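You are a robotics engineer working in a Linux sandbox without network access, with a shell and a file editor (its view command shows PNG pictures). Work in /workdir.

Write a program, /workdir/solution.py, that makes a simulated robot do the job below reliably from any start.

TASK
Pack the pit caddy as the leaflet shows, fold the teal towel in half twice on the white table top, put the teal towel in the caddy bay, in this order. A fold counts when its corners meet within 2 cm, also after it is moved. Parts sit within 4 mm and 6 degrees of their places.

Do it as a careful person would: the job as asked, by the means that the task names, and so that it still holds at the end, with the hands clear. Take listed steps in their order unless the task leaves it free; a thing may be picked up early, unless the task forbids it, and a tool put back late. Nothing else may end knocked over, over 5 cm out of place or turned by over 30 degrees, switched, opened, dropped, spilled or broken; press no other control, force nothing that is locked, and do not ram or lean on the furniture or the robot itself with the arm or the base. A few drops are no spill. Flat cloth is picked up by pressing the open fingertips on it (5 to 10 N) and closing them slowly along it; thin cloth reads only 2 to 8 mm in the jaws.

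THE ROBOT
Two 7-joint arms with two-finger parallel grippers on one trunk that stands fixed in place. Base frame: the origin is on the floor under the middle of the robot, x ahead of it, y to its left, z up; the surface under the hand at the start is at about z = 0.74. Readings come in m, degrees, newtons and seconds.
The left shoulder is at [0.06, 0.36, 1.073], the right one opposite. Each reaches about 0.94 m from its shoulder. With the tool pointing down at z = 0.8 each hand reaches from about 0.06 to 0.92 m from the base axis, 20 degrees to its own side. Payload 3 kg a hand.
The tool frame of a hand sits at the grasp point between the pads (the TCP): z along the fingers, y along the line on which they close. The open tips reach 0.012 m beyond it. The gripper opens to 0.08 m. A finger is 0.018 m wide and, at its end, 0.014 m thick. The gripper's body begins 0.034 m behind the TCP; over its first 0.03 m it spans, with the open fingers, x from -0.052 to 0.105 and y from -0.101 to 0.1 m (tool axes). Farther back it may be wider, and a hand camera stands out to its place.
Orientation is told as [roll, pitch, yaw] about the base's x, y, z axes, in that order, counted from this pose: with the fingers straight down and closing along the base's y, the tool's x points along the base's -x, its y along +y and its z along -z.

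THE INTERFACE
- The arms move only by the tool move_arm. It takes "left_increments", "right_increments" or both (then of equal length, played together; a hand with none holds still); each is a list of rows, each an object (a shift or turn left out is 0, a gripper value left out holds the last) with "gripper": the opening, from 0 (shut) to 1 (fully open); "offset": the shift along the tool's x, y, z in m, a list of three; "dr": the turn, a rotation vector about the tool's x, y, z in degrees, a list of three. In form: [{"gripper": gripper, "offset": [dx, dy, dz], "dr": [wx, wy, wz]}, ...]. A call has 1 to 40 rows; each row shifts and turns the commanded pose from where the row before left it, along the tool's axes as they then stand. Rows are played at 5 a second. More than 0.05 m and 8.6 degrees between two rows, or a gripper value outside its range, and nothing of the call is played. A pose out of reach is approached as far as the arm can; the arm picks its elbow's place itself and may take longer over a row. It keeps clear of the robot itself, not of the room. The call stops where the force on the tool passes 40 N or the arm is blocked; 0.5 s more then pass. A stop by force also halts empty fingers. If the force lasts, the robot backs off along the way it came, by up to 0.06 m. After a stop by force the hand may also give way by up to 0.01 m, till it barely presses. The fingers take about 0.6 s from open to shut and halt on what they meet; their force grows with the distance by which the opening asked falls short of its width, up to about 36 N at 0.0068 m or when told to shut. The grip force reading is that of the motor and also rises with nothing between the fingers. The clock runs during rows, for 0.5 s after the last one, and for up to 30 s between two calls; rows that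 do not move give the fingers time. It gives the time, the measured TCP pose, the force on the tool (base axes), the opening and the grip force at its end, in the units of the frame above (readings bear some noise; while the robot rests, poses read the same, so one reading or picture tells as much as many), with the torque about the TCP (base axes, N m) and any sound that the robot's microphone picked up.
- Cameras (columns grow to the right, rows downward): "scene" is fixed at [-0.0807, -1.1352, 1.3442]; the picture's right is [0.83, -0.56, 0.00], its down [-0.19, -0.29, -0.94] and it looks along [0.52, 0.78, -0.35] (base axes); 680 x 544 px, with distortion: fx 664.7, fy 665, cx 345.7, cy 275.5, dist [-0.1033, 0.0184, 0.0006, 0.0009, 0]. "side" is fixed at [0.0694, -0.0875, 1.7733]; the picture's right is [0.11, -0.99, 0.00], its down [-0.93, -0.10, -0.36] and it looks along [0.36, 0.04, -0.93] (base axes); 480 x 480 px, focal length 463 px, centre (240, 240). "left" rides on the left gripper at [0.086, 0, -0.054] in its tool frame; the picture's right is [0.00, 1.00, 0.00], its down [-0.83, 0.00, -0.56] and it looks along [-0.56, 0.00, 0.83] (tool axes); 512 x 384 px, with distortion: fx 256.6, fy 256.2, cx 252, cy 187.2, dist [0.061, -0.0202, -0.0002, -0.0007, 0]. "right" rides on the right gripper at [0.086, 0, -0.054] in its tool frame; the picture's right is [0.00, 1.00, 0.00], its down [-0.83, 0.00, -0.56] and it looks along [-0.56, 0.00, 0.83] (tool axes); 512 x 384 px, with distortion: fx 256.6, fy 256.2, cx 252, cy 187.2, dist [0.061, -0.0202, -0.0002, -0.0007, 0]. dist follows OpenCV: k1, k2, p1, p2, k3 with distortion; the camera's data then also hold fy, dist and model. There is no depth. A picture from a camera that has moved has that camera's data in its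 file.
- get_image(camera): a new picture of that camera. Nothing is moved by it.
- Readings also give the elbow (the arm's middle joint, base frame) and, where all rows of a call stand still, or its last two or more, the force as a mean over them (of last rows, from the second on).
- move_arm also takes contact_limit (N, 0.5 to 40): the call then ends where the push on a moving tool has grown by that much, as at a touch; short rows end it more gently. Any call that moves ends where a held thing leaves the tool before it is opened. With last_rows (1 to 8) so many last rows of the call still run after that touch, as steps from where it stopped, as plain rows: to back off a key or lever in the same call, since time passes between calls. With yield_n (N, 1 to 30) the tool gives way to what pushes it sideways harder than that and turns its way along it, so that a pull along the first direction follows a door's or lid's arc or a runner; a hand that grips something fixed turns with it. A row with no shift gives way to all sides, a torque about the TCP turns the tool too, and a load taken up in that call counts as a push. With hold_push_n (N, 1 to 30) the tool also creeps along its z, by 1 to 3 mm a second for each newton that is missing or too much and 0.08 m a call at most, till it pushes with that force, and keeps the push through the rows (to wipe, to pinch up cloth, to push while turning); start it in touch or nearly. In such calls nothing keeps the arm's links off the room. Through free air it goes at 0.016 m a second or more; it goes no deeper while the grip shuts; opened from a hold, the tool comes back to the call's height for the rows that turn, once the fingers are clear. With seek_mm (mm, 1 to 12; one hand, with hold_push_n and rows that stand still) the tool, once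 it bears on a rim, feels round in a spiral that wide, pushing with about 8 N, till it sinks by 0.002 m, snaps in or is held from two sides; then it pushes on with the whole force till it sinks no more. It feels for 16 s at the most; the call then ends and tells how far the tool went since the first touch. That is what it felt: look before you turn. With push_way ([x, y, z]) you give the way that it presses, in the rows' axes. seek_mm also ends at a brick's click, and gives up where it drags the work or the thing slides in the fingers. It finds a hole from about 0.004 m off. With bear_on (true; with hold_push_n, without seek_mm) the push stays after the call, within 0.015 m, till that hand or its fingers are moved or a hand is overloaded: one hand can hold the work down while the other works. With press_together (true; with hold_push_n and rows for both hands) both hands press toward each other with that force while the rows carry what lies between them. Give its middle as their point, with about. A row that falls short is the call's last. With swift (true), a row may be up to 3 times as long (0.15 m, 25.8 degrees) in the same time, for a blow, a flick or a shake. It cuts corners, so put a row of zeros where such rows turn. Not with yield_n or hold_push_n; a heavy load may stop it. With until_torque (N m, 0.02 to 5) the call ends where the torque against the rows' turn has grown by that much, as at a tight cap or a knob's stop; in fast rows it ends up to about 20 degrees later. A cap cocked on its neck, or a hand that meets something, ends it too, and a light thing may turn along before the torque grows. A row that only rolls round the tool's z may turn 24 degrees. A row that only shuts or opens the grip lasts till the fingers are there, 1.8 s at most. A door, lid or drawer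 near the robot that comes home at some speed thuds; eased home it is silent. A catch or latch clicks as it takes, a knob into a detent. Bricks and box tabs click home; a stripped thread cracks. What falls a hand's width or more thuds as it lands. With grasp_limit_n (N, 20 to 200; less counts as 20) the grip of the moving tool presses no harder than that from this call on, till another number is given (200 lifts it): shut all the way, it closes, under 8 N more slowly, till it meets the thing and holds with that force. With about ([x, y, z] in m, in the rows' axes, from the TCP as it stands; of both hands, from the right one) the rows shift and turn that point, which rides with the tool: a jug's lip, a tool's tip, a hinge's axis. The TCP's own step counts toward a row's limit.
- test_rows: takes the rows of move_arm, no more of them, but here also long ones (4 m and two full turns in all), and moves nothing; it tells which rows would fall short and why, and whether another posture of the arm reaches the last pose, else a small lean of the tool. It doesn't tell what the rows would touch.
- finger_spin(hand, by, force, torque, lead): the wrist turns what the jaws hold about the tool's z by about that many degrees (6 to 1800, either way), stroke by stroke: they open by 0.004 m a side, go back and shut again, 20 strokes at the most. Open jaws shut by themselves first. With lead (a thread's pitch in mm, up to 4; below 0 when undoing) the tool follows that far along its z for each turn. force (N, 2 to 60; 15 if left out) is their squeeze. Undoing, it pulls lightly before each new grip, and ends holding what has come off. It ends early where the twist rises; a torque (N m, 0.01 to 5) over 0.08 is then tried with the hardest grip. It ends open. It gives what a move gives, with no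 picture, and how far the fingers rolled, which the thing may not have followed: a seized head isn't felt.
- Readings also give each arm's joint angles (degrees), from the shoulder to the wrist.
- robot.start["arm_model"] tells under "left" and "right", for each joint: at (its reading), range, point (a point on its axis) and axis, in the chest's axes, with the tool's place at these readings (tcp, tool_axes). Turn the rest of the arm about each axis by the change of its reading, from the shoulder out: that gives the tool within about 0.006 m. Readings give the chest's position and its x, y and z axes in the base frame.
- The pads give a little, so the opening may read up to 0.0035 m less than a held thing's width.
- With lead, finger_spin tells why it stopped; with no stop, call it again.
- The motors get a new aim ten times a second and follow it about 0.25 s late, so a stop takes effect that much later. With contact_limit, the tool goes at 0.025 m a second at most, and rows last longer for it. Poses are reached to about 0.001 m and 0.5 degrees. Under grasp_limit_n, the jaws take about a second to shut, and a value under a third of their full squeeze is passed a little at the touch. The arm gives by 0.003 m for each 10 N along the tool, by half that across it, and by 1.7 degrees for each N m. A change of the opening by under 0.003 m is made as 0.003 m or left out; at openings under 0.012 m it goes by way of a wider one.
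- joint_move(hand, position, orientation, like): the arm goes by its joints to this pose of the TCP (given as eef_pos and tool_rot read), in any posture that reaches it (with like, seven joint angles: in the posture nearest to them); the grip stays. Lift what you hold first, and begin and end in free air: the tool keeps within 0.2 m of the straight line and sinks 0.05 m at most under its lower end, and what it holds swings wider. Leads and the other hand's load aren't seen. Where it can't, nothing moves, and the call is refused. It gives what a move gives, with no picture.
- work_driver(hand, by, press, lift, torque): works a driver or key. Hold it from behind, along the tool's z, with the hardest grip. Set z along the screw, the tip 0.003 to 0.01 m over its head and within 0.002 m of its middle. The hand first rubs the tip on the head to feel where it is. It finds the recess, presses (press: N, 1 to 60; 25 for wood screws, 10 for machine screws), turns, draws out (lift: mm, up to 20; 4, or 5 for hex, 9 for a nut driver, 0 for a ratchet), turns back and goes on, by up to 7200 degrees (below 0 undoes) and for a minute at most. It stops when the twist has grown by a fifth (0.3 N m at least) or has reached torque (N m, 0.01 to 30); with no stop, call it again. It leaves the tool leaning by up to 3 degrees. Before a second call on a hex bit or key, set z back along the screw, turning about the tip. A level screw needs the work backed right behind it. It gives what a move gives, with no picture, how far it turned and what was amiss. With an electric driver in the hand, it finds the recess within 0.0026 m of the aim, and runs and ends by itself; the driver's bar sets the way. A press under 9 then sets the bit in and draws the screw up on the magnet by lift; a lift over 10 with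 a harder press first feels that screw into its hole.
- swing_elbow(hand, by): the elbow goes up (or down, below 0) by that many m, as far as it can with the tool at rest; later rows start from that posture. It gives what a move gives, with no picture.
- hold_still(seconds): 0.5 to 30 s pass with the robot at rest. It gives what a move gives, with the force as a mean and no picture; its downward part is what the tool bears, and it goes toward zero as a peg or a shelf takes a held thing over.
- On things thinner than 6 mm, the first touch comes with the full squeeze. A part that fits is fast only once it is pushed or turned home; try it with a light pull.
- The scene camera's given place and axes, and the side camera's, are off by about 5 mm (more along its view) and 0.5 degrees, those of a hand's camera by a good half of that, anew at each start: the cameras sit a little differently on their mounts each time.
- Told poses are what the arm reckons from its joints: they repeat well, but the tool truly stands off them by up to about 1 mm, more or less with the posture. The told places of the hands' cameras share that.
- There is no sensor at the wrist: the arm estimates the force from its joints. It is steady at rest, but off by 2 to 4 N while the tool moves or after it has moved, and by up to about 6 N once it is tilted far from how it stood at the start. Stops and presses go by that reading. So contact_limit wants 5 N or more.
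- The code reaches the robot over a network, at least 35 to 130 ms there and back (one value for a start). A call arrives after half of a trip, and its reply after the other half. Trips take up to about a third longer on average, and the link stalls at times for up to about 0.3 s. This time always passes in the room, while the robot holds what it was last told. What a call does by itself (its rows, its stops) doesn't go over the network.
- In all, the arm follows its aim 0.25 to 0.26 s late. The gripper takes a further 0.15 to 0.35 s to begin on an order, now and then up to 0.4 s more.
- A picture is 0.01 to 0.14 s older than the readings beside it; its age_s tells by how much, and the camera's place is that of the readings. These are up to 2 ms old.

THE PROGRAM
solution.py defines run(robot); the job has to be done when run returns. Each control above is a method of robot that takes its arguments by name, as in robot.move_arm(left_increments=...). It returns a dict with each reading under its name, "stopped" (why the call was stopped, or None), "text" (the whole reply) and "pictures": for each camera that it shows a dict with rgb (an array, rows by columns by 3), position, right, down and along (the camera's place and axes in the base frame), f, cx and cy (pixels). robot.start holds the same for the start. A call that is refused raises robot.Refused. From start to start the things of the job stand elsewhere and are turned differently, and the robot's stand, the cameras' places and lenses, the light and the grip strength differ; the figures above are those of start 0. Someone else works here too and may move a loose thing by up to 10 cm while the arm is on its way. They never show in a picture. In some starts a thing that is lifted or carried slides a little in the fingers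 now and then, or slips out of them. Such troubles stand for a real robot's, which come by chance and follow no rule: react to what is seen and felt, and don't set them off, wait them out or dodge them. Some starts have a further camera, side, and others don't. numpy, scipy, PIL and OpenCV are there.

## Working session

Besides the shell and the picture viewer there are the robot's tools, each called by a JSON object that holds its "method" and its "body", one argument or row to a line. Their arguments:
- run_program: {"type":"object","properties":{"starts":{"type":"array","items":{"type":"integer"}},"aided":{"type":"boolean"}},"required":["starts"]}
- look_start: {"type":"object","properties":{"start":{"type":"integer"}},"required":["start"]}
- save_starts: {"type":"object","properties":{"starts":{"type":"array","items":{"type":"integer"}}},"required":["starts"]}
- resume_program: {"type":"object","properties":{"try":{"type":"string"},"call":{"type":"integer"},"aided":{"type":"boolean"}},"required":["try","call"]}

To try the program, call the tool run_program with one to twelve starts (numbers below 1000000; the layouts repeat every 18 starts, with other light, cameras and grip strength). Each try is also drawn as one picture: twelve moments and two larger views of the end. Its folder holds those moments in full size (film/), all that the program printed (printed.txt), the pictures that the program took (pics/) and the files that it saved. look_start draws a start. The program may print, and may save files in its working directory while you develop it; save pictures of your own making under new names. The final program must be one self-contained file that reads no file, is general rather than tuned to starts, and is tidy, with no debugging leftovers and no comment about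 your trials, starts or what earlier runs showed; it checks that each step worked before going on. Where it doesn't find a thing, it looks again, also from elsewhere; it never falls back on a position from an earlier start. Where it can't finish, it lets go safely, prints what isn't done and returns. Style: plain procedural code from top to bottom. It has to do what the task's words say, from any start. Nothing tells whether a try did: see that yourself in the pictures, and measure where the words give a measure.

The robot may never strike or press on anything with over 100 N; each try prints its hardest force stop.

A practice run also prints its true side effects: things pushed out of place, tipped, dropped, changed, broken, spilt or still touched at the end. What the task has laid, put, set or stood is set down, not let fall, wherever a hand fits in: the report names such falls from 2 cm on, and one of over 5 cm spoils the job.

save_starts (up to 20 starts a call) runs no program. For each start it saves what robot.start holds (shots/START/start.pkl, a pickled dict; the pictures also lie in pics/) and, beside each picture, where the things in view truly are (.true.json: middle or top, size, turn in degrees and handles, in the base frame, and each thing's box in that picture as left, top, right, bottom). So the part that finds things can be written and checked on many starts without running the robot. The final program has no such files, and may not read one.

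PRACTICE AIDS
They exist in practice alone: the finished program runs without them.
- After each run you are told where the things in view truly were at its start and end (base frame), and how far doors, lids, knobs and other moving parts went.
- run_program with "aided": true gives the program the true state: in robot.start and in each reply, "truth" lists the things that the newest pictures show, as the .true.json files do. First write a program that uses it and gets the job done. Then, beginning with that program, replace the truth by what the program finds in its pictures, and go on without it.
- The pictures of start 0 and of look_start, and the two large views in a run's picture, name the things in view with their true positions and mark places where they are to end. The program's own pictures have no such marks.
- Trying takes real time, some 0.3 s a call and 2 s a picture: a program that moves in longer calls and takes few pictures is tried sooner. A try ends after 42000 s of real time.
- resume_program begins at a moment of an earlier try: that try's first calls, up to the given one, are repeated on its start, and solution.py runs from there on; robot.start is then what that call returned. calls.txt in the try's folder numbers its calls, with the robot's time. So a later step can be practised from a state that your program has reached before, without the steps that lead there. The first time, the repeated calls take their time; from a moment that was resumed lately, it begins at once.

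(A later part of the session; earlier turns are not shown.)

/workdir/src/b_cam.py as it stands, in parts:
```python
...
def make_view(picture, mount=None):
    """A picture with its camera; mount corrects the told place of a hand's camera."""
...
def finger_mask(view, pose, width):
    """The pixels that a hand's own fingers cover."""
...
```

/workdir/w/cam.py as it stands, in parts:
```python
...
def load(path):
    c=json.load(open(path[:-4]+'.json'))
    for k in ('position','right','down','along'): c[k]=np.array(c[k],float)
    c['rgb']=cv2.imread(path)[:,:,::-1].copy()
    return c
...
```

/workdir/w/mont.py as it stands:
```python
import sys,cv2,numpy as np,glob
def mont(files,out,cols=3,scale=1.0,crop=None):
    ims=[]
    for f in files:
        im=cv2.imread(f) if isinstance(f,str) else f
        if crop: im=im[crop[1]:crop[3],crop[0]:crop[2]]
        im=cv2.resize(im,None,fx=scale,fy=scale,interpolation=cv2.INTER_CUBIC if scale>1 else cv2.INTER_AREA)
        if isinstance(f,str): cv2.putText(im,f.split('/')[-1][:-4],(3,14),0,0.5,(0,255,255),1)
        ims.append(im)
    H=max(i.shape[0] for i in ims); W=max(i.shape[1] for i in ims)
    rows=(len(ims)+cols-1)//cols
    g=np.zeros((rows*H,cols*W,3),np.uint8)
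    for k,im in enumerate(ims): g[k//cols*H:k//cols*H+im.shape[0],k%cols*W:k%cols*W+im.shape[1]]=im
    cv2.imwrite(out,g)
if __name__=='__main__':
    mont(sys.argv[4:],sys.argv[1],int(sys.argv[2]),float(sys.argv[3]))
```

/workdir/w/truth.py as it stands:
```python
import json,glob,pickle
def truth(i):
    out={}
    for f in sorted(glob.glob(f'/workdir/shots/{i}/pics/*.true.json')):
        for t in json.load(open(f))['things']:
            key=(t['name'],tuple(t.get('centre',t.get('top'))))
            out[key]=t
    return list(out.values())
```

{"method": "run_program", "body": {
  "starts": [0,3,5,15],
  "aided": true
}}

```text
start 0: the program ran to its end; ended at 533 s after 412 calls; force stops 0; side effects: none; picture: runs/005_start0/film.png
truly, at the start (base frame, m): white dish wheel middle [0.401, -0.104, 0.752], turned -163.0 degrees; white dish wheel middle [0.381, -0.009, 0.752], turned -73.0 degrees; white dish wheel middle [0.522, -0.069, 0.752], turned 60.0 degrees; white dish wheel middle [0.614, -0.023, 0.752], turned -75.0 degrees; red oil bottle middle [0.305, -0.12, 0.784], turned 99.0 degrees; yellow oil bottle middle [0.663, 0.083, 0.784], turned 179.0 degrees; green oil bottle middle [0.4, -0.232, 0.784], turned -148.0 degrees; purple oil bottle middle [0.53, -0.155, 0.784], turned -168.0 degrees; short race pack middle [0.52, -0.224, 0.788], turned -136.0 degrees; short race pack middle [0.629, -0.112, 0.788], turned -123.0 degrees; teal towel middle [0.697, -0.257, 0.759], its own corners [[0.663, -0.213, 0.744], [0.61, -0.301, 0.741], [0.785, -0.3, 0.741], [0.756, -0.135, 0.741]], 24% lying open; white table top top [0.6, -0.25, 0.74], turned -90.0 degrees; caddy bay top [0.408, 0.18, 0.744], turned -90.0 degrees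; leaflet middle [0.795, 0.13, 0.873], turned -88.0 degrees; pit caddy middle [0.46, 0.18, 0.799], turned -90.0 degrees; yellow club t-shirt middle [0.475, -0.608, 0.776], its own corners (two of the hem, then the upper outer ends) [[0.396, -0.607, 0.742], [0.468, -0.597, 0.742], [0.522, -0.7, 0.741], [0.42, -0.525, 0.741]], the middle of its top edge [0.556, -0.62, 0.745], 19% lying open
truly, at the end (base frame, m): white dish wheel middle [0.554, 0.269, 0.831], turned 147.0 degrees; white dish wheel middle [0.554, 0.268, 0.756], turned 37.0 degrees; white dish wheel middle [0.554, 0.268, 0.806], turned -109.0 degrees; white dish wheel middle [0.553, 0.268, 0.781], turned 115.0 degrees; red oil bottle middle [0.305, -0.12, 0.784], turned 99.0 degrees; yellow oil bottle middle [0.647, 0.08, 0.784], turned 177.0 degrees; green oil bottle middle [0.528, 0.079, 0.788], turned -116.0 degrees; purple oil bottle middle [0.58, 0.079, 0.788], turned 161.0 degrees; short race pack middle [0.554, 0.122, 0.792], turned 90.0 degrees; short race pack middle [0.554, 0.164, 0.792], turned 90.0 degrees; teal towel middle [0.697, -0.257, 0.759], its own corners [[0.663, -0.213, 0.744], [0.61, -0.301, 0.741], [0.785, -0.3, 0.741], [0.756, -0.135, 0.741]], 24% lying open; white table top top [0.6, -0.25, 0.74], turned -90.0 degrees; caddy bay top [0.408, 0.18, 0.744], turned -90.0 degrees; yellow club t-shirt middle [0.475, -0.608, 0.776], its own corners (two of the hem, then the upper outer ends) [[0.396, -0.607, 0.742], [0.468, -0.597, 0.742], [0.522, -0.7, 0.741], [0.42, -0.525, 0.741]], the middle of its top edge [0.556, -0.62, 0.745], 19% lying open; pit caddy middle [0.46, 0.18, 0.799], turned -90.0 degrees
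Not done: a yellow bottle could not be packed
calls 412 looks 115 filled 8

start 3: the program ran to its end; ended at 505 s after 417 calls; force stops 0; side effects: none; picture: runs/005_start3/film.png
truly, at the start (base frame, m): white dish wheel middle [0.324, 0.259, 0.752], turned 71.0 degrees; white dish wheel middle [0.341, 0.036, 0.752], turned -105.0 degrees; white dish wheel middle [0.495, 0.265, 0.752], turned -89.0 degrees; white dish wheel middle [0.536, 0.076, 0.752], turned 88.0 degrees; red oil bottle middle [0.393, 0.187, 0.784], turned -41.0 degrees; yellow oil bottle middle [0.658, 0.223, 0.784], turned -70.0 degrees; green oil bottle middle [0.428, 0.277, 0.784], turned 68.0 degrees; purple oil bottle middle [0.583, 0.223, 0.784], turned -142.0 degrees; short race pack middle [0.647, 0.335, 0.788], turned -14.0 degrees; short race pack middle [0.46, 0.141, 0.788], turned -29.0 degrees; teal towel middle [0.721, 0.013, 0.76], its own corners [[0.698, 0.044, 0.741], [0.654, -0.048, 0.741], [0.838, -0.044, 0.741], [0.827, 0.133, 0.741]], 29% lying open; white table top top [0.6, 0.05, 0.74], turned -90.0 degrees; caddy bay top [0.408, 0.48, 0.744], turned -90.0 degrees; pit caddy middle [0.46, 0.48, 0.799], turned -90.0 degrees; leaflet middle [0.802, 0.409, 0.873], turned -86.0 degrees; yellow club t-shirt middle [0.475, -0.308, 0.776], its own corners (two of the hem, then the upper outer ends) [[0.396, -0.308, 0.742], [0.467, -0.297, 0.742], [0.522, -0.4, 0.741], [0.42, -0.225, 0.741]], the middle of its top edge [0.556, -0.32, 0.745], 19% lying open
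truly, at the end (base frame, m): white dish wheel middle [0.55, 0.568, 0.831], turned -94.0 degrees; white dish wheel middle [0.55, 0.569, 0.781], turned 131.0 degrees; white dish wheel middle [0.551, 0.569, 0.806], turned -104.0 degrees; white dish wheel middle [0.55, 0.568, 0.756], turned 148.0 degrees; red oil bottle middle [0.393, 0.187, 0.784], turned -41.0 degrees; yellow oil bottle middle [0.655, 0.269, 0.754], turned -176.0 degrees; green oil bottle middle [0.526, 0.378, 0.788], turned 98.0 degrees; purple oil bottle middle [0.577, 0.378, 0.788], turned -172.0 degrees; short race pack middle [0.551, 0.465, 0.792], turned -90.0 degrees; short race pack middle [0.551, 0.422, 0.792], turned -90.0 degrees; teal towel middle [0.721, 0.013, 0.76], its own corners [[0.698, 0.044, 0.741], [0.654, -0.048, 0.741], [0.838, -0.044, 0.741], [0.827, 0.133, 0.741]], 29% lying open; white table top top [0.6, 0.05, 0.74], turned -90.0 degrees; caddy bay top [0.405, 0.479, 0.744], turned -90.0 degrees; folded yellow club t-shirt middle [0.455, -0.585, 0.771], turned -89.0 degrees; pit caddy middle [0.457, 0.48, 0.799], turned -90.0 degrees; folded yellow club t-shirt middle [0.465, -0.581, 0.75], turned -91.0 degrees
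Not done: a yellow bottle could not be packed
calls 417 looks 116 filled 8

start 5: the program ran to its end; ended at 615 s after 455 calls; force stops 0; side effects: none; picture: runs/005_start5/film.png
truly, at the start (base frame, m): white dish wheel middle [0.367, -0.01, 0.752], turned 130.0 degrees; white dish wheel middle [0.511, -0.106, 0.752], turned 11.0 degrees; white dish wheel middle [0.484, -0.005, 0.752], turned -86.0 degrees; white dish wheel middle [0.61, -0.01, 0.752], turned -99.0 degrees; red oil bottle middle [0.33, -0.081, 0.784], turned -6.0 degrees; yellow oil bottle middle [0.411, -0.24, 0.784], turned -91.0 degrees; green oil bottle middle [0.385, -0.092, 0.784], turned 16.0 degrees; purple oil bottle middle [0.41, -0.149, 0.784], turned -67.0 degrees; short race pack middle [0.598, -0.155, 0.788], turned -149.0 degrees; short race pack middle [0.639, -0.087, 0.788], turned -100.0 degrees; teal towel middle [0.742, -0.288, 0.76], its own corners [[0.724, -0.264, 0.749], [0.644, -0.312, 0.741], [0.836, -0.367, 0.741], [0.815, -0.204, 0.742]], 23% lying open; white table top top [0.6, -0.25, 0.74], turned -90.0 degrees; caddy bay top [0.408, 0.18, 0.744], turned -90.0 degrees; leaflet middle [0.805, 0.114, 0.873], turned -91.0 degrees; pit caddy middle [0.46, 0.18, 0.799], turned -90.0 degrees; yellow club t-shirt middle [0.475, -0.608, 0.776], its own corners (two of the hem, then the upper outer ends) [[0.396, -0.607, 0.742], [0.468, -0.597, 0.742], [0.522, -0.7, 0.741], [0.42, -0.525, 0.741]], the middle of its top edge [0.556, -0.62, 0.745], 19% lying open
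truly, at the end (base frame, m): white dish wheel middle [0.552, 0.269, 0.831], turned 140.0 degrees; white dish wheel middle [0.553, 0.269, 0.806], turned 172.0 degrees; white dish wheel middle [0.553, 0.269, 0.756], turned -25.0 degrees; white dish wheel middle [0.553, 0.27, 0.781], turned -159.0 degrees; red oil bottle middle [0.33, -0.081, 0.784], turned -6.0 degrees; yellow oil bottle middle [0.4, -0.24, 0.784], turned -89.0 degrees; green oil bottle middle [0.527, 0.079, 0.788], turned 45.0 degrees; purple oil bottle middle [0.579, 0.079, 0.788], turned -97.0 degrees; short race pack middle [0.554, 0.123, 0.792], turned 90.0 degrees; short race pack middle [0.553, 0.165, 0.792], turned -90.0 degrees; teal towel middle [0.742, -0.288, 0.76], its own corners [[0.724, -0.264, 0.749], [0.644, -0.312, 0.741], [0.836, -0.367, 0.741], [0.815, -0.204, 0.742]], 23% lying open; white table top top [0.6, -0.25, 0.74], turned -90.0 degrees; caddy bay top [0.407, 0.18, 0.744], turned -90.0 degrees; yellow club t-shirt middle [0.475, -0.608, 0.776], its own corners (two of the hem, then the upper outer ends) [[0.396, -0.607, 0.742], [0.468, -0.597, 0.742], [0.522, -0.7, 0.741], [0.42, -0.525, 0.741]], the middle of its top edge [0.556, -0.62, 0.745], 19% lying open; pit caddy middle [0.459, 0.181, 0.799], turned -90.0 degrees
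Not done: a yellow bottle could not be packed
calls 455 looks 129 filled 8

start 15: the program ran to its end; ended at 299 s after 208 calls; force stops 0; side effects: none; picture: runs/005_start15/film.png
truly, at the start (base frame, m): white dish wheel middle [0.349, 0.021, 0.752], turned -68.0 degrees; white dish wheel middle [0.391, 0.105, 0.752], turned -88.0 degrees; white dish wheel middle [0.47, 0.091, 0.752], turned -99.0 degrees; white dish wheel middle [0.645, -0.02, 0.752], turned -128.0 degrees; red oil bottle middle [0.37, -0.055, 0.784], turned 104.0 degrees; yellow oil bottle middle [0.457, 0.021, 0.784], turned -141.0 degrees; green oil bottle middle [0.541, 0.007, 0.784], turned 154.0 degrees; purple oil bottle middle [0.434, -0.086, 0.784], turned 13.0 degrees; short race pack middle [0.393, -0.154, 0.788], turned 75.0 degrees; short race pack middle [0.547, -0.099, 0.788], turned -170.0 degrees; teal towel middle [0.71, -0.162, 0.762], its own corners [[0.676, -0.138, 0.741], [0.622, -0.22, 0.745], [0.807, -0.205, 0.741], [0.765, -0.031, 0.744]], 26% lying open; white table top top [0.6, -0.15, 0.74], turned -90.0 degrees; caddy bay top [0.408, 0.28, 0.744], turned -90.0 degrees; leaflet middle [0.732, 0.332, 0.873], turned -93.0 degrees; yellow club t-shirt middle [0.475, -0.508, 0.776], its own corners (two of the hem, then the upper outer ends) [[0.396, -0.507, 0.742], [0.468, -0.497, 0.742], [0.522, -0.6, 0.741], [0.42, -0.425, 0.741]], the middle of its top edge [0.556, -0.52, 0.745], 19% lying open; pit caddy middle [0.46, 0.28, 0.799], turned -90.0 degrees
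truly, at the end (base frame, m): white dish wheel middle [0.346, 0.023, 0.752], turned -65.0 degrees; white dish wheel middle [0.382, 0.104, 0.752], turned -98.0 degrees; white dish wheel middle [0.47, 0.091, 0.752], turned -99.0 degrees; white dish wheel middle [0.645, -0.02, 0.752], turned -128.0 degrees; red oil bottle middle [0.37, -0.055, 0.784], turned 104.0 degrees; yellow oil bottle middle [0.457, 0.021, 0.784], turned -141.0 degrees; green oil bottle middle [0.541, 0.007, 0.784], turned 154.0 degrees; purple oil bottle middle [0.434, -0.086, 0.784], turned 13.0 degrees; short race pack middle [0.393, -0.154, 0.788], turned 75.0 degrees; short race pack middle [0.547, -0.099, 0.788], turned -170.0 degrees; teal towel middle [0.71, -0.162, 0.762], its own corners [[0.676, -0.138, 0.741], [0.622, -0.22, 0.745], [0.807, -0.205, 0.741], [0.765, -0.031, 0.744]], 26% lying open; white table top top [0.6, -0.15, 0.74], turned -90.0 degrees; caddy bay top [0.416, 0.292, 0.744], turned -88.0 degrees; yellow club t-shirt middle [0.475, -0.508, 0.776], its own corners (two of the hem, then the upper outer ends) [[0.396, -0.507, 0.742], [0.468, -0.497, 0.742], [0.522, -0.6, 0.741], [0.42, -0.425, 0.741]], the middle of its top edge [0.556, -0.52, 0.745], 19% lying open; pit caddy middle [0.468, 0.294, 0.799], turned -88.0 degrees; leaflet middle [0.732, 0.332, 0.873], turned -93.0 degrees
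Not done: a dark wheel could not be packed
calls 208 looks 54 filled 0
```

```bash
cd /workdir && grep -n "yellow bottle 0.004" runs/005_start0/log.txt | head -3; awk '/> fill_seat  seat\(yellow/{c++} c==1' runs/005_start0/log.txt | cut -c1-260 | head -40; echo ======; head -60 runs/005_start15/log.txt | cut -c1-260
```

```text
200: 203  262.9 > fill_seat  seat(yellow bottle 0.004)
213: 217  281.2  > insert  <yellow bottle [-1.2  0.1 71.9] z[-0.2  0.1] y-180 s0.76> seat(yellow bottle 0.004) [  0.5805   0.2082   0.8145   0.       0.     -59.9032] 0.2035
228: 229  297.2 > fill_seat  seat(yellow bottle 0.004)
 203  262.9 > fill_seat  seat(yellow bottle 0.004)
 205  266.5   refit_caddy [view205l] [0.4606 0.1797 0.256 ] -> [[0.4606 0.18   0.0968], 0.7935] 
 205  266.5  survey  -> None 1 [<yellow bottle [663.9  82.9 740. ] z[0. 0.] y-0 s0.76>, <red bottle [ 305.  -120.2  740. ] z[0. 0.] y0 s0.77>] 
 207  267.9   in_reach -> True 
 208  267.9   in_reach -> True 
 208  267.9  plan_transfer  left <yellow bottle [663.9  82.9 740. ] z[0. 0.] y-0 s0.76> <yellow bottle [580.5 208.2 744. ] z[0. 0.] y90> [0] [0] -> [[ 0.6639  0.0829  0.8105  0.      0.     -0.    ], [  0.5805   0.2082   0.8145   0.       0.     -59.9032], 0.2
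 208  267.9  > pick_up  left <yellow bottle [663.9  82.9 740. ] z[0. 0.] y-0 s0.76> [ 0.6639  0.0829  0.8105  0.      0.     -0.    ] 0.2035
 210  272.5   likeness [view210l] <yellow bottle [664.3  82.6 740. ] z[0. 0.] y-0 s0.76> 0.8682
 210  272.5   nothing_moved -> True 
 212  274.2   likeness [view212l] <yellow bottle [664.4  82.9 740. ] z[0. 0.] y-0 s0.76> 0.977
 213  274.2   move None [] [l, [0.6636 0.0839 0.8104], [ 0.7 -0.8 -0.2], 0.0349]
 214  278.8   set_jaws  left 0 -> 0.017 
 217  281.2  pick_up -> <yellow bottle [-1.2  0.1 71.9] z[-0.2  0.1] y-180 s0.76> 
 217  281.2  > insert  <yellow bottle [-1.2  0.1 71.9] z[-0.2  0.1] y-180 s0.76> seat(yellow bottle 0.004) [  0.5805   0.2082   0.8145   0.       0.     -59.9032] 0.2035
 219  283.6   check_grip view219l left <yellow bottle [-1.2  0.1 71.9] z[-0.2  0.1] y-180 s0.76> -> <yellow bottle [-1.2  0.1 72.5] z[-0.2  0.1] y-180 s0.76> 
 219  283.6   refit_caddy [view219l] [0.4606 0.18   0.0968] -> [[ 0.4604  0.1814 -0.1928], 0.8879] 
 222  286.3   check_grip view222l left <yellow bottle [-1.2  0.1 72.5] z[-0.2  0.1] y-180 s0.76> -> <yellow bottle [-1.2  0.1 72. ] z[-0.2  0.1] y-180 s0.76> 
 222  286.3   refit_caddy [view222l] [ 0.4604  0.1814 -0.1928] -> [[ 0.4608  0.1811 -0.5026], 0.3194] 
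 222  286.3    refit_caddy [view222l] [  0.401   0.189 -87.   ] [8, 6, 4, 3, 2] -> [[  0.401   0.189 -87.   ], 0] 
 222  286.3    refit_caddy [view222l] [ 0.401  0.189 93.   ] [8, 6, 4, 3, 2] -> [[ 0.401  0.189 93.   ], 0] 
 222  286.3   find_caddy -> None 
 222  286.3  insert -> [False, <yellow bottle [-1.2  0.1 72. ] z[-0.2  0.1] y-180 s0.76>] 
 222  286.3  > set_down  left <yellow bottle [-1.2  0.1 72. ] z[-0.2  0.1] y-180 s0.76> <yellow bottle [663.9  82.9 740. ] z[0. 0.] y-0 s0.76> [ 0.6639  0.0829  0.8105  0.      0.     -0.    ] 0.2035
 224  289.7   check_grip view224l left <yellow bottle [-1.2  0.1 72. ] z[-0.2  0.1] y-180 s0.76> -> <yellow bottle [-1.2  0.1 71.5] z[-0.2  0.1] y-180 s0.76> 
 226  291.7   STOP stopped in row 1 (left hand): the force on the tool changed by as much as was asked; the c [] [l, [0.662  0.0822 0.8113], [ 0.9 -0.8 -0.2], 0.0173]
 227  294.8   set_jaws  left 0.0243 -> 0.0243 
 229  297.2  set_down -> None 
 229  297.2 fill_seat -> None cpu1.3
======
   2    2.4 find_mount -> [[ 0.0016  0.0031  0.0038  0.      0.     -0.0177], 1] 
   4    2.4 find_mount -> [[ 0.     -0.0026 -0.0063  0.      0.     -0.1437], 1] 
   5    2.4  refit_caddy [view3l, view5r] [0.456 0.274 0.   ] [8, 6, 4, 3, 2] -> [[ 0.4587  0.2814 -0.0282], 0.7848] 
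   5    2.4  refit_caddy [view3l, view5r] [  0.456   0.274 180.   ] [8, 6, 4, 3, 2] -> [[  0.4599   0.2816 180.3263], 0.2441] 
   5    2.4 find_caddy -> [ 0.4587  0.2814 -0.0282] cpu1.1
   7    7.7 find_leaflet -> [ 0.6323  0.3406 -3.    ] 
   7    7.7 > fill_seat  seat(dark wheel 0.004)
   9   11.2   refit_caddy [view9l] [ 0.4587  0.2814 -0.0282] -> [[0.4586 0.2807 0.0904], 0.9167] 
   9   11.2  survey  -> None 1 [<dark wheel [469.   92.1 740. ] z[0. 0.] y-0 s1.00>, <dark wheel [389.9 105.7 740. ] z[0. 0.] y-0 s1.00>, <dark wheel [348.1  21.5 740. ] z[0. 0.] y-0 s0.99>, <dark wheel [644.  -18.6 740. ] z[0. 0.] y-0 s0.99>, <blue pack [ 392
  10   12.9  plan_transfer  left <dark wheel [389.9 105.7 740. ] z[0. 0.] y-0 s1.00> <dark wheel [552.5 368.8 744. ] z[0. 0.] y90> [38] [0, 0.004, 0.008, 0.012] -> None 
  10   12.9  plan_transfer  left <dark wheel [469.   92.1 740. ] z[0. 0.] y-0 s1.00> <dark wheel [552.5 368.8 744. ] z[0. 0.] y90> [38] [0, 0.004, 0.008, 0.012] -> None 
  11   12.9   in_reach -> True 
  12   12.9   in_reach -> True 
  12   12.9  plan_transfer  left <dark wheel [348.1  21.5 740. ] z[0. 0.] y-0 s0.99> <dark wheel [552.5 368.8 744. ] z[0. 0.] y90> [38] [0, 0.004, 0.008, 0.012] -> [[   0.3481    0.0215    0.767     0.       38.     -240.0388], [  0.5525   0.3688   0.779    0.
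  12   12.9  > pick_up  left <dark wheel [348.1  21.5 740. ] z[0. 0.] y-0 s0.99> [   0.3481    0.0215    0.767     0.       38.     -240.0388] 0.16
  14   22.3   likeness [view14l] <dark wheel [349.   20.7 740. ] z[0. 0.] y-0 s0.99> 1
  14   22.3   nothing_moved -> True 
  16   24.5   likeness [view16l] <dark wheel [348.7  21.3 740. ] z[0. 0.] y-0 s0.99> 1
  17   24.5   move None [] [l, [0.349  0.0213 0.7675], [ 1.2 -0.3 -0.7], 0.0759]
  18   29.6   set_jaws  left 0 -> 0.0572 
  21   32.0  pick_up -> <dark wheel [-17.1   0.2  21.6] z[35.4 -0.2] y-66 s0.99> 
  21   32.0  > insert  <dark wheel [-17.1   0.2  21.6] z[35.4 -0.2] y-66 s0.99> seat(dark wheel 0.004) [  0.5525   0.3688   0.779    0.      38.     -89.9096] 0.16
  22   32.0   STOP stopped in row 5 (left hand): the arm was blocked (forearm on something outside); the comm [] [l, [0.3794 0.0725 0.9   ], [ 3.2 -0.7 -1.9], 0.057]
  23   33.5   check_grip view23l left <dark wheel [-17.1   0.2  21.6] z[35.4 -0.2] y-66 s0.99> -> <dark wheel [-17.1   0.2  21.6] z[35.4 -0.2] y-66 s0.99> 
  23   33.5   refit_caddy [view23l] [0.4586 0.2807 0.0904] -> [[0.4582 0.2783 0.2941], 0.7875] 
  24   33.5   STOP stopped in row 2 (left hand): the arm was blocked; the commanded pose is now the measured  [] [l, [0.3795 0.0744 0.9004], [ 1.2  0.3 -3. ], 0.057]
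  25   34.6   check_grip view25l left <dark wheel [-17.1   0.2  21.6] z[35.4 -0.2] y-66 s0.99> -> <dark wheel [-17.3   0.2  21.7] z[35.4 -0.2] y-66 s0.99> 
  25   34.6   refit_caddy [view25l] [0.4582 0.2783 0.2941] -> [[0.4579 0.2785 0.254 ], 0.7738] 
  26   34.6   STOP stopped in row 2 (left hand): the arm was blocked (forearm on something outside); the comm [] [l, [0.3807 0.0758 0.9008], [ 1.2  0.3 -2.3], 0.057]
  27   35.8   STOP stopped in row 1 (left hand): the arm was blocked (forearm on something outside); the comm [] [l, [0.3818 0.0787 0.8991], [ 1.5  1.2 -1.4], 0.057]
  28   36.9   STOP stopped in row 1 (left hand): the arm was blocked (forearm on something outside); the comm [] [l, [0.3836 0.082  0.8968], [ 0.3  2.6 -0.5], 0.057]
  29   38.0   STOP stopped in row 2 (left hand): the arm was blocked (forearm on something outside); the comm [] [l, [0.385  0.0836 0.8965], [ 1.3  2.  -0.9], 0.057]
  30   39.0   check_grip view30l left <dark wheel [-17.3   0.2  21.7] z[35.4 -0.2] y-66 s0.99> -> <dark wheel [-17.1   0.2  21.6] z[35.4 -0.2] y-66 s0.99> 
  30   39.0   refit_caddy [view30l] [0.4579 0.2785 0.254 ] -> [[0.4582 0.2786 0.3724], 0.8182] 
  31   39.0   STOP stopped in row 2 (left hand): the arm was blocked (forearm on something outside); the comm [] [l, [0.3843 0.0849 0.8967], [ 1.6 -0.3 -1.2], 0.057]
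  32   40.9   STOP stopped in row 14 (left hand): the force on the tool changed by as much as was asked; the  [] [l, [0.5209 0.3163 0.8017], [ 0.9 -0.4  0.7], 0.057]
  33   53.2   STOP stopped in row 1 (left hand): the force on the tool changed by as much as was asked; the c [] [l, [0.5234 0.3183 0.8014], [-0.2 -1.7  2.2], 0.057]
  34   54.5   STOP stopped in row 6 (left hand): the arm was blocked (forearm on something outside); the comm [] [l, [0.5475 0.3585 0.8858], [ 1.2  0.9 -0.1], 0.057]
  35   56.5   check_grip view35l left <dark wheel [-17.1   0.2  21.6] z[35.4 -0.2] y-66 s0.99> -> <dark wheel [-15.7   0.2  20.1] z[35.4 -0.2] y-66 s0.99> 
  35   56.5   refit_caddy [view35l] [0.4582 0.2786 0.3724] -> [[0.4582 0.2786 0.3724], 0] 
  35   56.5    refit_caddy [view35l] [0.469 0.293 0.   ] [8, 6, 4, 3, 2] -> [[0.469 0.293 0.   ], 0] 
  35   56.5    refit_caddy [view35l] [  0.469   0.293 180.   ] [8, 6, 4, 3, 2] -> [[  0.4704   0.2943 181.5661], 0.2234] 
  35   56.5   find_caddy -> None 
  35   56.5  insert -> [False, <dark wheel [-15.7   0.2  20.1] z[35.4 -0.2] y-66 s0.99>] cpu1.1
  35   56.5  > set_down  left <dark wheel [-15.7   0.2  20.1] z[35.4 -0.2] y-66 s0.99> <dark wheel [348.1  21.5 740. ] z[0. 0.] y-0 s0.99> [   0.3481    0.0215    0.767     0.       38.     -240.0388] 0.16
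  36   56.5   STOP stopped in row 2 (left hand): the arm was blocked; the commanded pose is now the measured  [] [l, [0.5472 0.3589 0.8872], [ 1.3  0.2 -0.1], 0.0568]
  37   58.1   check_grip view37l left <dark wheel [-15.7   0.2  20.1] z[35.4 -0.2] y-66 s0.99> -> <dark wheel [-14.9   0.2  19.4] z[35.4 -0.2] y-66 s0.99> 
  39   63.0   STOP stopped in row 1 (left hand): the force on the tool changed by as much as was asked; the c [] [l, [0.3479 0.0215 0.7715], [ 1.7  0.1 -2.8], 0.0568]
  40   65.7   set_jaws  left 0.0638 -> 0.0638 
  42   68.0  set_down -> None 
  42   68.0 fill_seat -> None cpu2.7
  42   68.0 > fill_seat  seat(dark wheel 0.004)
  44   76.1   refit_caddy [view44l] [0.4582 0.2786 0.3724] -> [[ 0.4621  0.2912 -1.2446], 0.3089] 
  44   76.1    refit_caddy [view44l] [0.464 0.295 0.   ] [8, 6, 4, 3, 2] -> [[0.4662 0.2946 1.5617], 0.9105] 
  44   76.1    refit_caddy [view44l] [  0.464   0.295 180.   ] [8, 6, 4, 3, 2] -> [[  0.4667   0.2944 181.7752], 0.2179] 
  44   76.1   find_caddy -> [0.4662 0.2946 1.5617] 
  44   76.1  survey  -> None 1 [<dark wheel [389.5 105.8 740. ] z[0. 0.] y-0 s1.00>, <dark wheel [468.7  92.1 740. ] z[0. 0.] y-0 s1.00>, <dark wheel [345.   23.3 740. ] z[0. 0.] y-0 s0.99>, <dark wheel [643.4 -18.4 740. ] z[0. 0.] y-0 s0.98>, <blue pack [ 392
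  45   78.5  plan_transfer  left <dark wheel [468.7  92.1 740. ] z[0. 0.] y-0 s1.00> <dark wheel [557.8 385.1 744. ] z[0. 0.] y92> [38] [0, 0.004, 0.008, 0.012] -> None 
  46   78.5   in_reach -> True 
  47   78.5   in_reach -> True 
```

```bash
cd /workdir && ls runs/005_start15/film; grep -c "forearm" runs/005_start*/log.txt; grep -h "blocked" runs/005_start[035]/log.txt | cut -c1-200 | head; python3 - <<'EOF'
import pickle
s=pickle.load(open('shots/0/start.pkl','rb'))
import pprint; pprint.pprint(s['arm_model']['left'],width=200,compact=True)
EOF
```

```text
00_0s.png
01_22s.png
02_39s.png
03_68s.png
04_91s.png
05_106s.png
06_135s.png
07_159s.png
08_190s.png
09_225s.png
10_267s.png
11_299s.png
runs/005_start0/log.txt:0
runs/005_start15/log.txt:7
runs/005_start3/log.txt:0
runs/005_start5/log.txt:0
{'at': [12.12, 9.98, 7.5, 110.9, -1.52, 59.11, 20.37],
 'axis': [[0.0, 0.0, -1.0], [0.21, 0.9777, 0.0], [-0.1695, 0.0364, -0.9849], [0.3338, 0.9424, -0.0226], [-0.8058, 0.2977, 0.512], [0.3467, 0.938, 0.0002], [-0.0016, 0.0004, 1.0]],
 'point': [[0.06, 0.36, 0.0], [0.06, 0.36, 0.0], [0.1136, 0.3485, 0.3112], [0.1901, 0.3211, 0.297], [0.5398, 0.1941, 0.1713], [0.5398, 0.1941, 0.1713], [0.6225, 0.1636, 0.0644]],
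 'range': [[-164.0, 164.0], [-99.0, 99.0], [-164.0, 164.0], [6.0, 174.0], [-164.0, 164.0], [-33.0, 179.0], [-209.0, 119.0]],
 'slides': [False, False, False, False, False, False, False],
 'tcp': [0.6227, 0.1635, -0.0356],
 'tool_axes': [[-1.0, -0.0014, -0.0016], [-0.0014, 1.0, -0.0004], [0.0016, -0.0004, -1.0]]}
```

View /workdir/runs/005_start15/film.png

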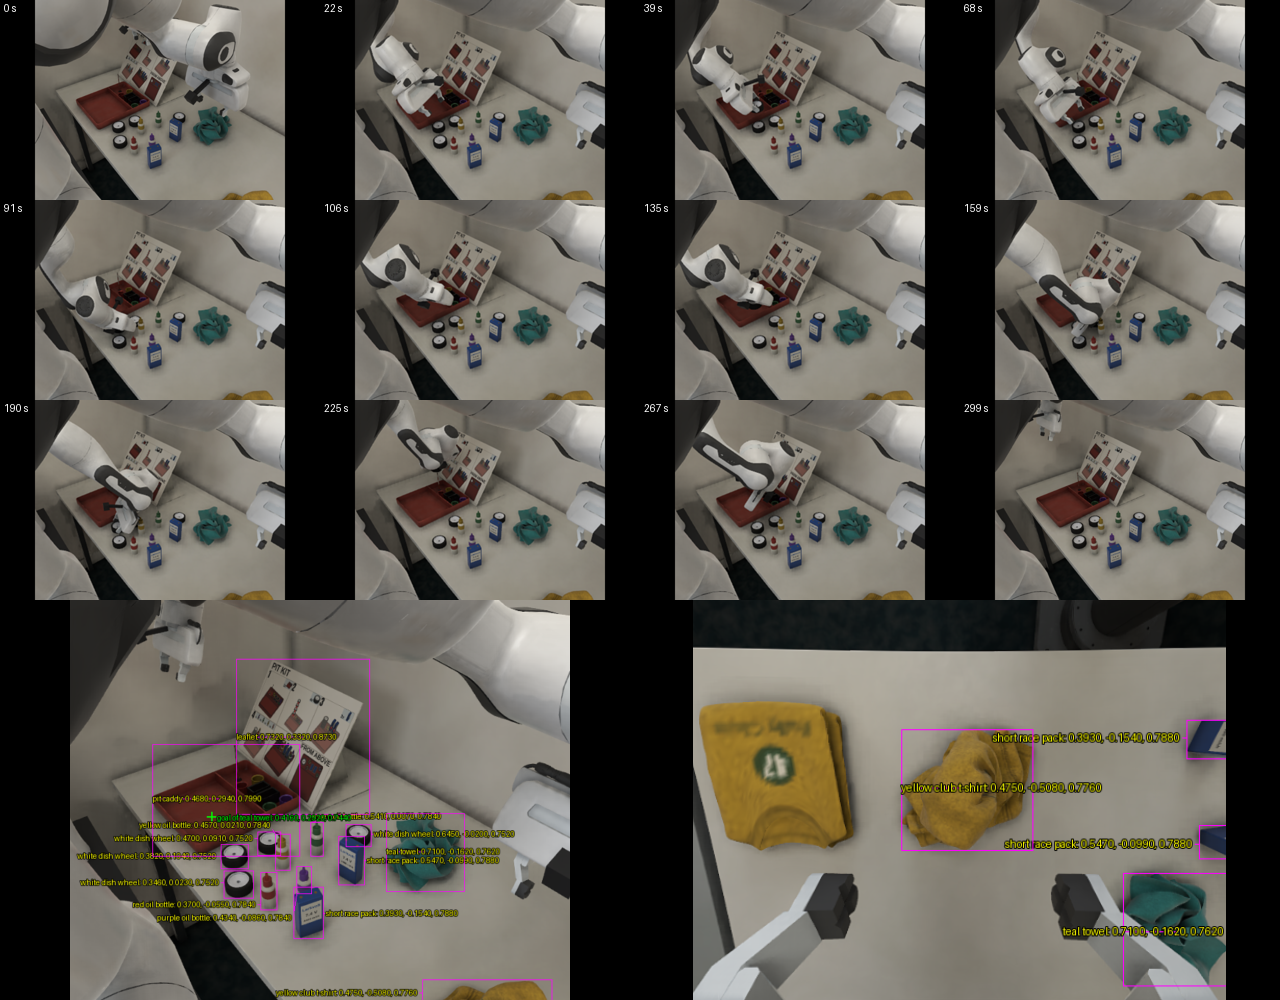

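```bash
cd /workdir && cp solution.py w/sol_prev.py && cat > solution.py <<'EOF'
def run(robot):
    s=robot.start
    print({k:v for k,v in s.items() if k.startswith('left')}, s['text'][:600])
    r=robot.swing_elbow(hand='left',by=0.3); print({k:v for k,v in r.items() if k.startswith('left')}, r['text'][:300])
EOF
```

```text
(no output)
```

{"method": "resume_program", "body": {
  "try": "005_start15",
  "call": 22
}}

```text
start 15: the program ran to its end; ended at 36 s after 1 calls; force stops 0; side effects: pit wheel0 is still touched; picture: runs/006_start15/film.png
truly, at the start (base frame, m): white dish wheel middle [0.349, 0.021, 0.752], turned -68.0 degrees; white dish wheel middle [0.391, 0.105, 0.752], turned -88.0 degrees; white dish wheel middle [0.47, 0.091, 0.752], turned -99.0 degrees; white dish wheel middle [0.645, -0.02, 0.752], turned -128.0 degrees; red oil bottle middle [0.37, -0.055, 0.784], turned 104.0 degrees; yellow oil bottle middle [0.457, 0.021, 0.784], turned -141.0 degrees; green oil bottle middle [0.541, 0.007, 0.784], turned 154.0 degrees; purple oil bottle middle [0.434, -0.086, 0.784], turned 13.0 degrees; short race pack middle [0.393, -0.154, 0.788], turned 75.0 degrees; short race pack middle [0.547, -0.099, 0.788], turned -170.0 degrees; teal towel middle [0.71, -0.162, 0.762], its own corners [[0.676, -0.138, 0.741], [0.622, -0.22, 0.745], [0.807, -0.205, 0.741], [0.765, -0.031, 0.744]], 26% lying open; white table top top [0.6, -0.15, 0.74], turned -90.0 degrees; caddy bay top [0.408, 0.28, 0.744], turned -90.0 degrees; leaflet middle [0.732, 0.332, 0.873], turned -93.0 degrees; yellow club t-shirt middle [0.475, -0.508, 0.776], its own corners (two of the hem, then the upper outer ends) [[0.396, -0.507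, 0.742], [0.468, -0.497, 0.742], [0.522, -0.6, 0.741], [0.42, -0.425, 0.741]], the middle of its top edge [0.556, -0.52, 0.745], 19% lying open; pit caddy middle [0.46, 0.28, 0.799], turned -90.0 degrees
truly, at the end (base frame, m): white dish wheel middle [0.379, 0.073, 0.885], turned -45.0 degrees; white dish wheel middle [0.391, 0.105, 0.752], turned -88.0 degrees; white dish wheel middle [0.47, 0.091, 0.752], turned -99.0 degrees; white dish wheel middle [0.645, -0.02, 0.752], turned -128.0 degrees; red oil bottle middle [0.37, -0.055, 0.784], turned 104.0 degrees; yellow oil bottle middle [0.457, 0.021, 0.784], turned -141.0 degrees; green oil bottle middle [0.541, 0.007, 0.784], turned 154.0 degrees; purple oil bottle middle [0.434, -0.086, 0.784], turned 13.0 degrees; short race pack middle [0.393, -0.154, 0.788], turned 75.0 degrees; short race pack middle [0.547, -0.099, 0.788], turned -170.0 degrees; teal towel middle [0.71, -0.162, 0.762], its own corners [[0.676, -0.138, 0.741], [0.622, -0.22, 0.745], [0.807, -0.205, 0.741], [0.765, -0.031, 0.744]], 26% lying open; white table top top [0.6, -0.15, 0.74], turned -90.0 degrees; caddy bay top [0.408, 0.28, 0.744], turned -90.0 degrees; pit caddy middle [0.46, 0.28, 0.799], turned -90.0 degrees; yellow club t-shirt middle [0.475, -0.508, 0.776], its own corners (two of the hem, then the upper outer ends) [[0.396, -0.507, 0.742], [0.468, -0.497, 0.742], [0.522, -0.6, 0.741], [0.42, -0.425, 0.741]], the middle of its top edge [0.556, -0.52, 0.745], 19% lying open; folded yellow club t-shirt middle [0.455, -0.785, 0.771], turned -89.0 degrees
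{'left_eef_pos': [0.3794, 0.0728, 0.9001], 'left_tool_rot': [0.3, 38.1, 142.9], 'left_force': [3.2, -0.7, -1.9], 'left_torque': [-0.05, 0.04, -0.24], 'left_gripper_width': 0.057, 'left_gripper_force': 26.1, 'left_joint angles': [-63.9, 57.6, 87.8, 158.9, -124.6, 44.3, -96.5], 'left_elbow': [0.2519, 0.5652, 1.2398], "left joints allow a turn about the tool's z of": [190.0, -230.0]} t: 33.5
left_eef_pos: [0.3794, 0.0728, 0.9001]
left_tool_rot: [0.3, 38.1, 142.9]
left_force: [3.2, -0.7, -1.9]
left_torque: [-0.05, 0.04, -0.24]
left_gripper_width: 0.057
left_gripper_force: 26.1
left_joint angles: [-63.9, 57.6, 87.8, 158.9, -124.6, 44.3, -96.5]
left_elbow: [0.2519, 0.5652, 1.2398]
right_eef_pos: [0.4397, -0.5191, 1.08]
right_tool_rot: [-0.1, 20.2, 0.1]
right_force: [0.3, 0.5, -2.9]
right_torque: [-0.07, -0.14, 0.33]
right_gripper_width: 0.0801
right_gripper_force: 0.0
right_joint angles: [-7.5, -12.4, -11.2, 128.3, -8.8, 83.1, -15.7]
right_elbow: [0.0689, -0.3769, 1.399]
left
{'left_eef_pos': [0.3793, 0.0732, 0.9001], 'left_tool_rot': [0.3, 38.1, 142.8], 'left_force': [1.4, 0.3, -0.6], 'left_torque': [0.18, -0.01, -0.17], 'left_gripper_width': 0.057, 'left_gripper_force': 26.1, 'left_joint angles': [-56.1, 9.4, 89.8, 148.9, -144.9, 8.6, -43.4], 'left_elbow': [0.1569, 0.357, 1.385], 'left hand out of reach, approached as far as the arm can': 'row 1'} t: 35.5
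left_eef_pos: [0.3793, 0.0732, 0.9001]
left_tool_rot: [0.3, 38.1, 142.8]
left_force: [1.4, 0.3, -0.6]
left_torque: [0.18, -0.01, -0.17]
left_gripper_width: 0.057
left_gripper_force: 26.1
left_joint angles: [-56.1, 9.4, 89.8, 148.9, -144.9, 8.6, -43.4]
left_elbow: [0.1569, 0.357, 1.385]
left
```

```bash
cd /workdir && cat > w/tr.py <<'EOF'
# usage: tr.py run_dir pattern : prints how the true pose of things matching pattern changes between looks
exec(open('w/lib.py').read())
L=looks(sys.argv[1],False); last=None
for s in L:
    T=[(t['centre'],t.get('tilt'),t.get('yaw')) for t in s['truth'] or [] if sys.argv[2] in t['name']]
    if T and T!=last: print(s['n'],s['by'],s['pose'][:3].round(3),s['width'],T); last=T
EOF
cat >> w/lib.py <<'EOF'
def looks(d,views=True):
    out=[]; f=open(d+'/looks.pkl','rb')
    while True:
        try: s=pickle.load(f)
        except EOFError: break
        if views:
            s['pic']['rgb']=cv2.imdecode(s['png'],1); v=make_view(s['pic'],s['mount']); v['pose']=s['pose']; v['hidden']=finger_mask(v,s['pose'],s['width']); s['view']=v
        out.append(s)
    return out
np.set_printoptions(suppress=True,precision=4,linewidth=200)
EOF
python3 w/tr.py runs/005_start3 "yellow oil" | tail -12; grep -h "STOP" runs/005_start[035]/log.txt | grep -v "row 1 " | cut -c1-40,100-200 | head -20; grep -c "> fill_seat" runs/005_start[035]/log.txt; grep -h "> shift" runs/005_start[035]/log.txt | cut -c1-120
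```

```text
339 pick_up [0.657 0.225 0.81 ] 0.0171 [([0.657, 0.225, 0.784], 0, -78.0)]
343 insert [0.577 0.509 0.943] 0.0168 [([0.577, 0.509, 0.914], 1, -137.0)]
346 insert [0.577 0.508 0.853] 0.0168 [([0.577, 0.509, 0.823], 0, -138.0)]
348 set_down [0.656 0.225 0.943] 0.0168 [([0.656, 0.225, 0.909], 1, -79.0)]
355 look_from [0.547 0.259 1.071] 0.0795 [([0.656, 0.225, 0.784], 0, -78.0)]
365 pick_up [0.655 0.225 0.81 ] 0.0171 [([0.656, 0.225, 0.784], 1, -78.0)]
369 insert [0.576 0.508 0.943] 0.0171 [([0.576, 0.508, 0.917], 0, -138.0)]
372 insert [0.576 0.509 0.849] 0.0171 [([0.576, 0.51, 0.823], 1, -138.0)]
374 set_down [0.656 0.225 0.942] 0.0171 [([0.656, 0.224, 0.915], 1, -78.0)]
381 look_from [0.546 0.26  1.07 ] 0.0801 [([0.655, 0.224, 0.784], 0, -78.0)]
391 pick_up [0.656 0.224 0.81 ] 0.0171 [([0.655, 0.224, 0.784], 1, -78.0)]
395 insert [0.577 0.509 0.944] 0.0 [([0.655, 0.269, 0.754], 90, -176.0)]
  51   69.0   STOP stopped in row 3 (lefked; the c [] [l, [0.5544 0.2682 0.7964], [-0.3 -3.  -0.2], 0.0573]
  47   55.9   STOP stopped in row 4 (lefs now the  [heard: thud] [l, [0.3961 0.1749 0.8996], [-0.7  0.1 -0.7], 0.0027]
 393  479.3   STOP stopped in row 3 (lefs now the  [heard: thud] [l, [0.6548 0.2244 0.9439], [0.4 1.2 0.1], 0]
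  88  125.7   STOP stopped in row 2 (lefked; the c [] [l, [0.5531 0.2687 0.8216], [-2.5  3.4  4.1], 0.0571]
 138  196.2   STOP stopped in row 2 (lefked; the c [] [l, [0.553  0.2689 0.8457], [-0.7  3.9  2.2], 0.0571]
runs/005_start0/log.txt:16
runs/005_start3/log.txt:20
runs/005_start5/log.txt:18
  75   93.8  > shift  <dark wheel [494.4 265.1 740. ] z[0. 0.] y-0 s1.00> [0, -20, 20]
 121  150.2  > shift  <dark wheel [323.3 259.3 740. ] z[0. 0.] y-0 s1.00> [0, -20, 20]
 131  162.8  > shift  <dark wheel [373.4 283.1 740. ] z[0. 0.] y-0 s1.00> [0, -20, 20]
  97  144.0  > shift  <dark wheel [365.4 -10.3 740. ] z[0. 0.] y-0 s0.99> [0, -20, 20]
```

```bash
cd /workdir && grep -B6 -A8 "thud" runs/005_start3/log.txt | cut -c1-230 | sed -n '1,32p'; python3 w/tr.py runs/005_start3 "wheel" | sed -n '6,12p' | cut -c1-250;  grep -B3 -A4 "^  51 " runs/005_start0/log.txt | cut -c1-230;  grep -B3 -A4 "^  88 " runs/005_start5/log.txt | cut -c1-230
```

```text
  39   47.0   nothing_moved -> True 
  41   49.2   likeness [view41l] <dark wheel [341.3  36.7 740. ] z[0. 0.] y-0 s0.99> 1
  42   49.2   move None [] [l, [0.3411 0.037  0.7665], [-0.9  0.2  0.5], 0.0759]
  43   53.3   set_jaws  left 0 -> 0.0564 
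  46   55.9  pick_up -> <dark wheel [-16.9   0.2  20.8] z[35.2  0.1] y144 s0.99> 
  46   55.9  > insert  <dark wheel [-16.9   0.2  20.8] z[35.2  0.1] y144 s0.99> seat(dark wheel 0.029) [ 0.551   0.5667  0.796   0.     38.      0.1349] 0.16
  47   55.9   STOP stopped in row 4 (left hand): the held thing left the tool; the commanded pose is now the  [heard: thud] [l, [0.3961 0.1749 0.8996], [-0.7  0.1 -0.7], 0.0027]
  48   57.4   check_grip view48l left <dark wheel [-16.9   0.2  20.8] z[35.2  0.1] y144 s0.99> -> None 
  48   57.4  insert -> [False, None] 
  48   57.4 fill_seat -> None cpu1.3
  48   57.4 > fill_seat  seat(dark wheel 0.029)
  50   59.9   refit_caddy [view50l] [0.4572 0.4785 0.1349] -> [[0.4572 0.4788 0.1558], 0.9496] 
  50   59.9  survey  -> None 1 [<dark wheel [494.3 265.8 740. ] z[0. 0.] y-0 s1.00>, <dark wheel [323.1 259.5 740. ] z[0. 0.] y-0 s1.00>, <dark wheel [351.3  36.5 740. ] z[0. 0.] y-0 s0.97>, <blue pack [647.2 335.7 740. ] z[0. 0.]
  51   61.7  plan_transfer  left <dark wheel [494.3 265.8 740. ] z[0. 0.] y-0 s1.00> <dark wheel [550.9 567.1 769. ] z[0. 0.] y90> [38] [0, 0.004, 0.008, 0.012] -> None 
  51   61.7  plan_transfer  left <dark wheel [323.1 259.5 740. ] z[0. 0.] y-0 s1.00> <dark wheel [550.9 567.1 769. ] z[0. 0.] y90> [38] [0, 0.004, 0.008, 0.012] -> None 
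--
 384  469.8  > pick_up  left <yellow bottle [655.  224.3 740. ] z[0. 0.] y-0 s0.67> [ 0.655   0.2243  0.8105  0.      0.     -0.    ] 0.2035
 386  472.6   likeness [view386l] <yellow bottle [655.  224.2 740. ] z[0. 0.] y-0 s0.67> 0.8716
 386  472.6   nothing_moved -> True 
 388  474.4   likeness [view388l] <yellow bottle [655.3 224.4 740. ] z[0. 0.] y0 s0.67> 0.9835
 389  474.4   move None [] [l, [0.6555 0.2234 0.81  ], [0.7 1.3 0.1], 0.036]
 390  478.0   set_jaws  left 0 -> 0.0171 
 393  479.3   STOP stopped in row 3 (left hand): the held thing left the tool; the commanded pose is now the  [heard: thud] [l, [0.6548 0.2244 0.9439], [0.4 1.2 0.1], 0]
 393  480.6  pick_up -> <yellow bottle [ 0.4  0.3 70.2] z[0.1 0.1] y180 s0.67> 
 393  480.6  > insert  <yellow bottle [ 0.4  0.3 70.2] z[0.1 0.1] y180 s0.67> seat(yellow bottle 0.004) [  0.5771   0.5086   0.8145   0.       0.     -59.6581] 0.2035
 395  482.8   check_grip view395l left <yellow bottle [ 0.4  0.3 70.2] z[0.1 0.1] y180 s0.67> -> None 
 395  482.8  insert -> [False, None] 
 395  482.8 fill_seat -> None 
 395  482.8 > fill_seat  seat(yellow bottle 0.004)
 397  485.9   refit_caddy [view397l] [0.4573 0.4799 0.3419] -> [[0.4575 0.4798 0.4268], 0.957] 
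 397  485.9  survey  -> None 1 [<yellow bottle [630.  264.6 740. ] z[0. 0.] y-0 s0.38>, <red bottle [392.7 187.9 740. ] z[0. 0.] y0 s0.70>] 
44 pick_up [0.341 0.037 0.767] 0.0564 [([0.324, 0.259, 0.752], 0, 71.0), ([0.342, 0.037, 0.753], 0, -106.0), ([0.495, 0.265, 0.752], 0, -89.0), ([0.551, 0.566, 0.756], 0, 148.0)]
48 insert [0.396 0.175 0.9  ] 0.0027 [([0.324, 0.259, 0.752], 0, 71.0), ([0.348, 0.035, 0.755], 175, 106.0), ([0.495, 0.265, 0.752], 0, -89.0), ([0.551, 0.566, 0.756], 0, 148.0)]
50 look_from [0.547 0.259 1.071] 0.0801 [([0.324, 0.259, 0.752], 0, 71.0), ([0.352, 0.035, 0.752], 180, 102.0), ([0.495, 0.265, 0.752], 0, -89.0), ([0.551, 0.566, 0.756], 0, 148.0)]
60 pick_up [0.352 0.035 0.767] 0.0564 [([0.324, 0.259, 0.752], 0, 71.0), ([0.352, 0.036, 0.753], 180, 101.0), ([0.495, 0.265, 0.752], 0, -89.0), ([0.551, 0.566, 0.756], 0, 148.0)]
64 insert [0.55  0.566 0.9  ] 0.0564 [([0.324, 0.259, 0.752], 0, 71.0), ([0.55, 0.567, 0.887], 180, 132.0), ([0.495, 0.265, 0.752], 0, -89.0), ([0.551, 0.566, 0.756], 0, 148.0)]
66 insert [0.552 0.568 0.896] 0.0564 [([0.324, 0.259, 0.752], 0, 71.0), ([0.551, 0.568, 0.882], 180, 132.0), ([0.495, 0.265, 0.752], 0, -89.0), ([0.551, 0.566, 0.756], 0, 148.0)]
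72 fill_seat [0.551 0.567 0.92 ] 0.0633 [([0.324, 0.259, 0.752], 0, 71.0), ([0.551, 0.567, 0.781], 180, 131.0), ([0.495, 0.265, 0.752], 0, -89.0), ([0.551, 0.567, 0.756], 0, 148.0)]
  47   67.0   refit_caddy [view47l] [ 0.4597  0.1798 -0.1249] -> [[ 0.4609  0.1805 -0.0201], 0.8736] 
  49   68.0   check_grip view49l left <dark wheel [-16.8   0.1  20.6] z[35.4  0.5] y-12 s0.99> -> <dark wheel [-16.5   0.1  20.7] z[35.4  0.5] y-12 s0.99> 
  49   68.0   refit_caddy [view49l] [ 0.4609  0.1805 -0.0201] -> [[0.4605 0.1805 0.0339], 0.882] 
  51   69.0   STOP stopped in row 3 (left hand): the force on the tool changed by as much as was asked; the c [] [l, [0.5544 0.2682 0.7964], [-0.3 -3.  -0.2], 0.0573]
  51   73.7  insert -> [True, <dark wheel [-16.5   0.1  20.7] z[35.4  0.5] y-12 s0.99>] 
  52   75.0  set_jaws  left 0.0643 -> 0.0643 
  55   77.5  refit_caddy [view55l] [0.4605 0.1805 0.0339] -> [[0.4606 0.1802 0.0017], 0.8875] 
  55   77.5  likeness [view55l] <dark wheel [553.9 268.4 772.1] z[0. 0.] y90> 1
  55   77.5 fill_seat -> None cpu1.6
  84  123.6   refit_caddy [view84l] [0.4583 0.1805 0.0674] -> [[0.4591 0.1809 0.0725], 0.8122] 
  86  124.6   check_grip view86l left <dark wheel [-17.    0.   21.8] z[35.4  0.1] y25 s0.99> -> <dark wheel [-16.6   0.   21.7] z[35.4  0.1] y25 s0.99> 
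  86  124.6   refit_caddy [view86l] [0.4591 0.1809 0.0725] -> [[0.459  0.1807 0.1289], 0.8208] 
  88  125.7   STOP stopped in row 2 (left hand): the force on the tool changed by as much as was asked; the c [] [l, [0.5531 0.2687 0.8216], [-2.5  3.4  4.1], 0.0571]
  88  129.3  insert -> [True, <dark wheel [-16.6   0.   21.7] z[35.4  0.1] y25 s0.99>] 
  89  131.0  set_jaws  left 0.0641 -> 0.064 
  92  133.3  refit_caddy [view92l] [0.459  0.1807 0.1289] -> [[0.4588 0.1808 0.1327], 0.8661] 
  92  133.3  likeness [view92l] <dark wheel [552.4 268.8 796.2] z[0. 0.] y90> 1
  92  133.3 fill_seat -> None cpu1.6
```

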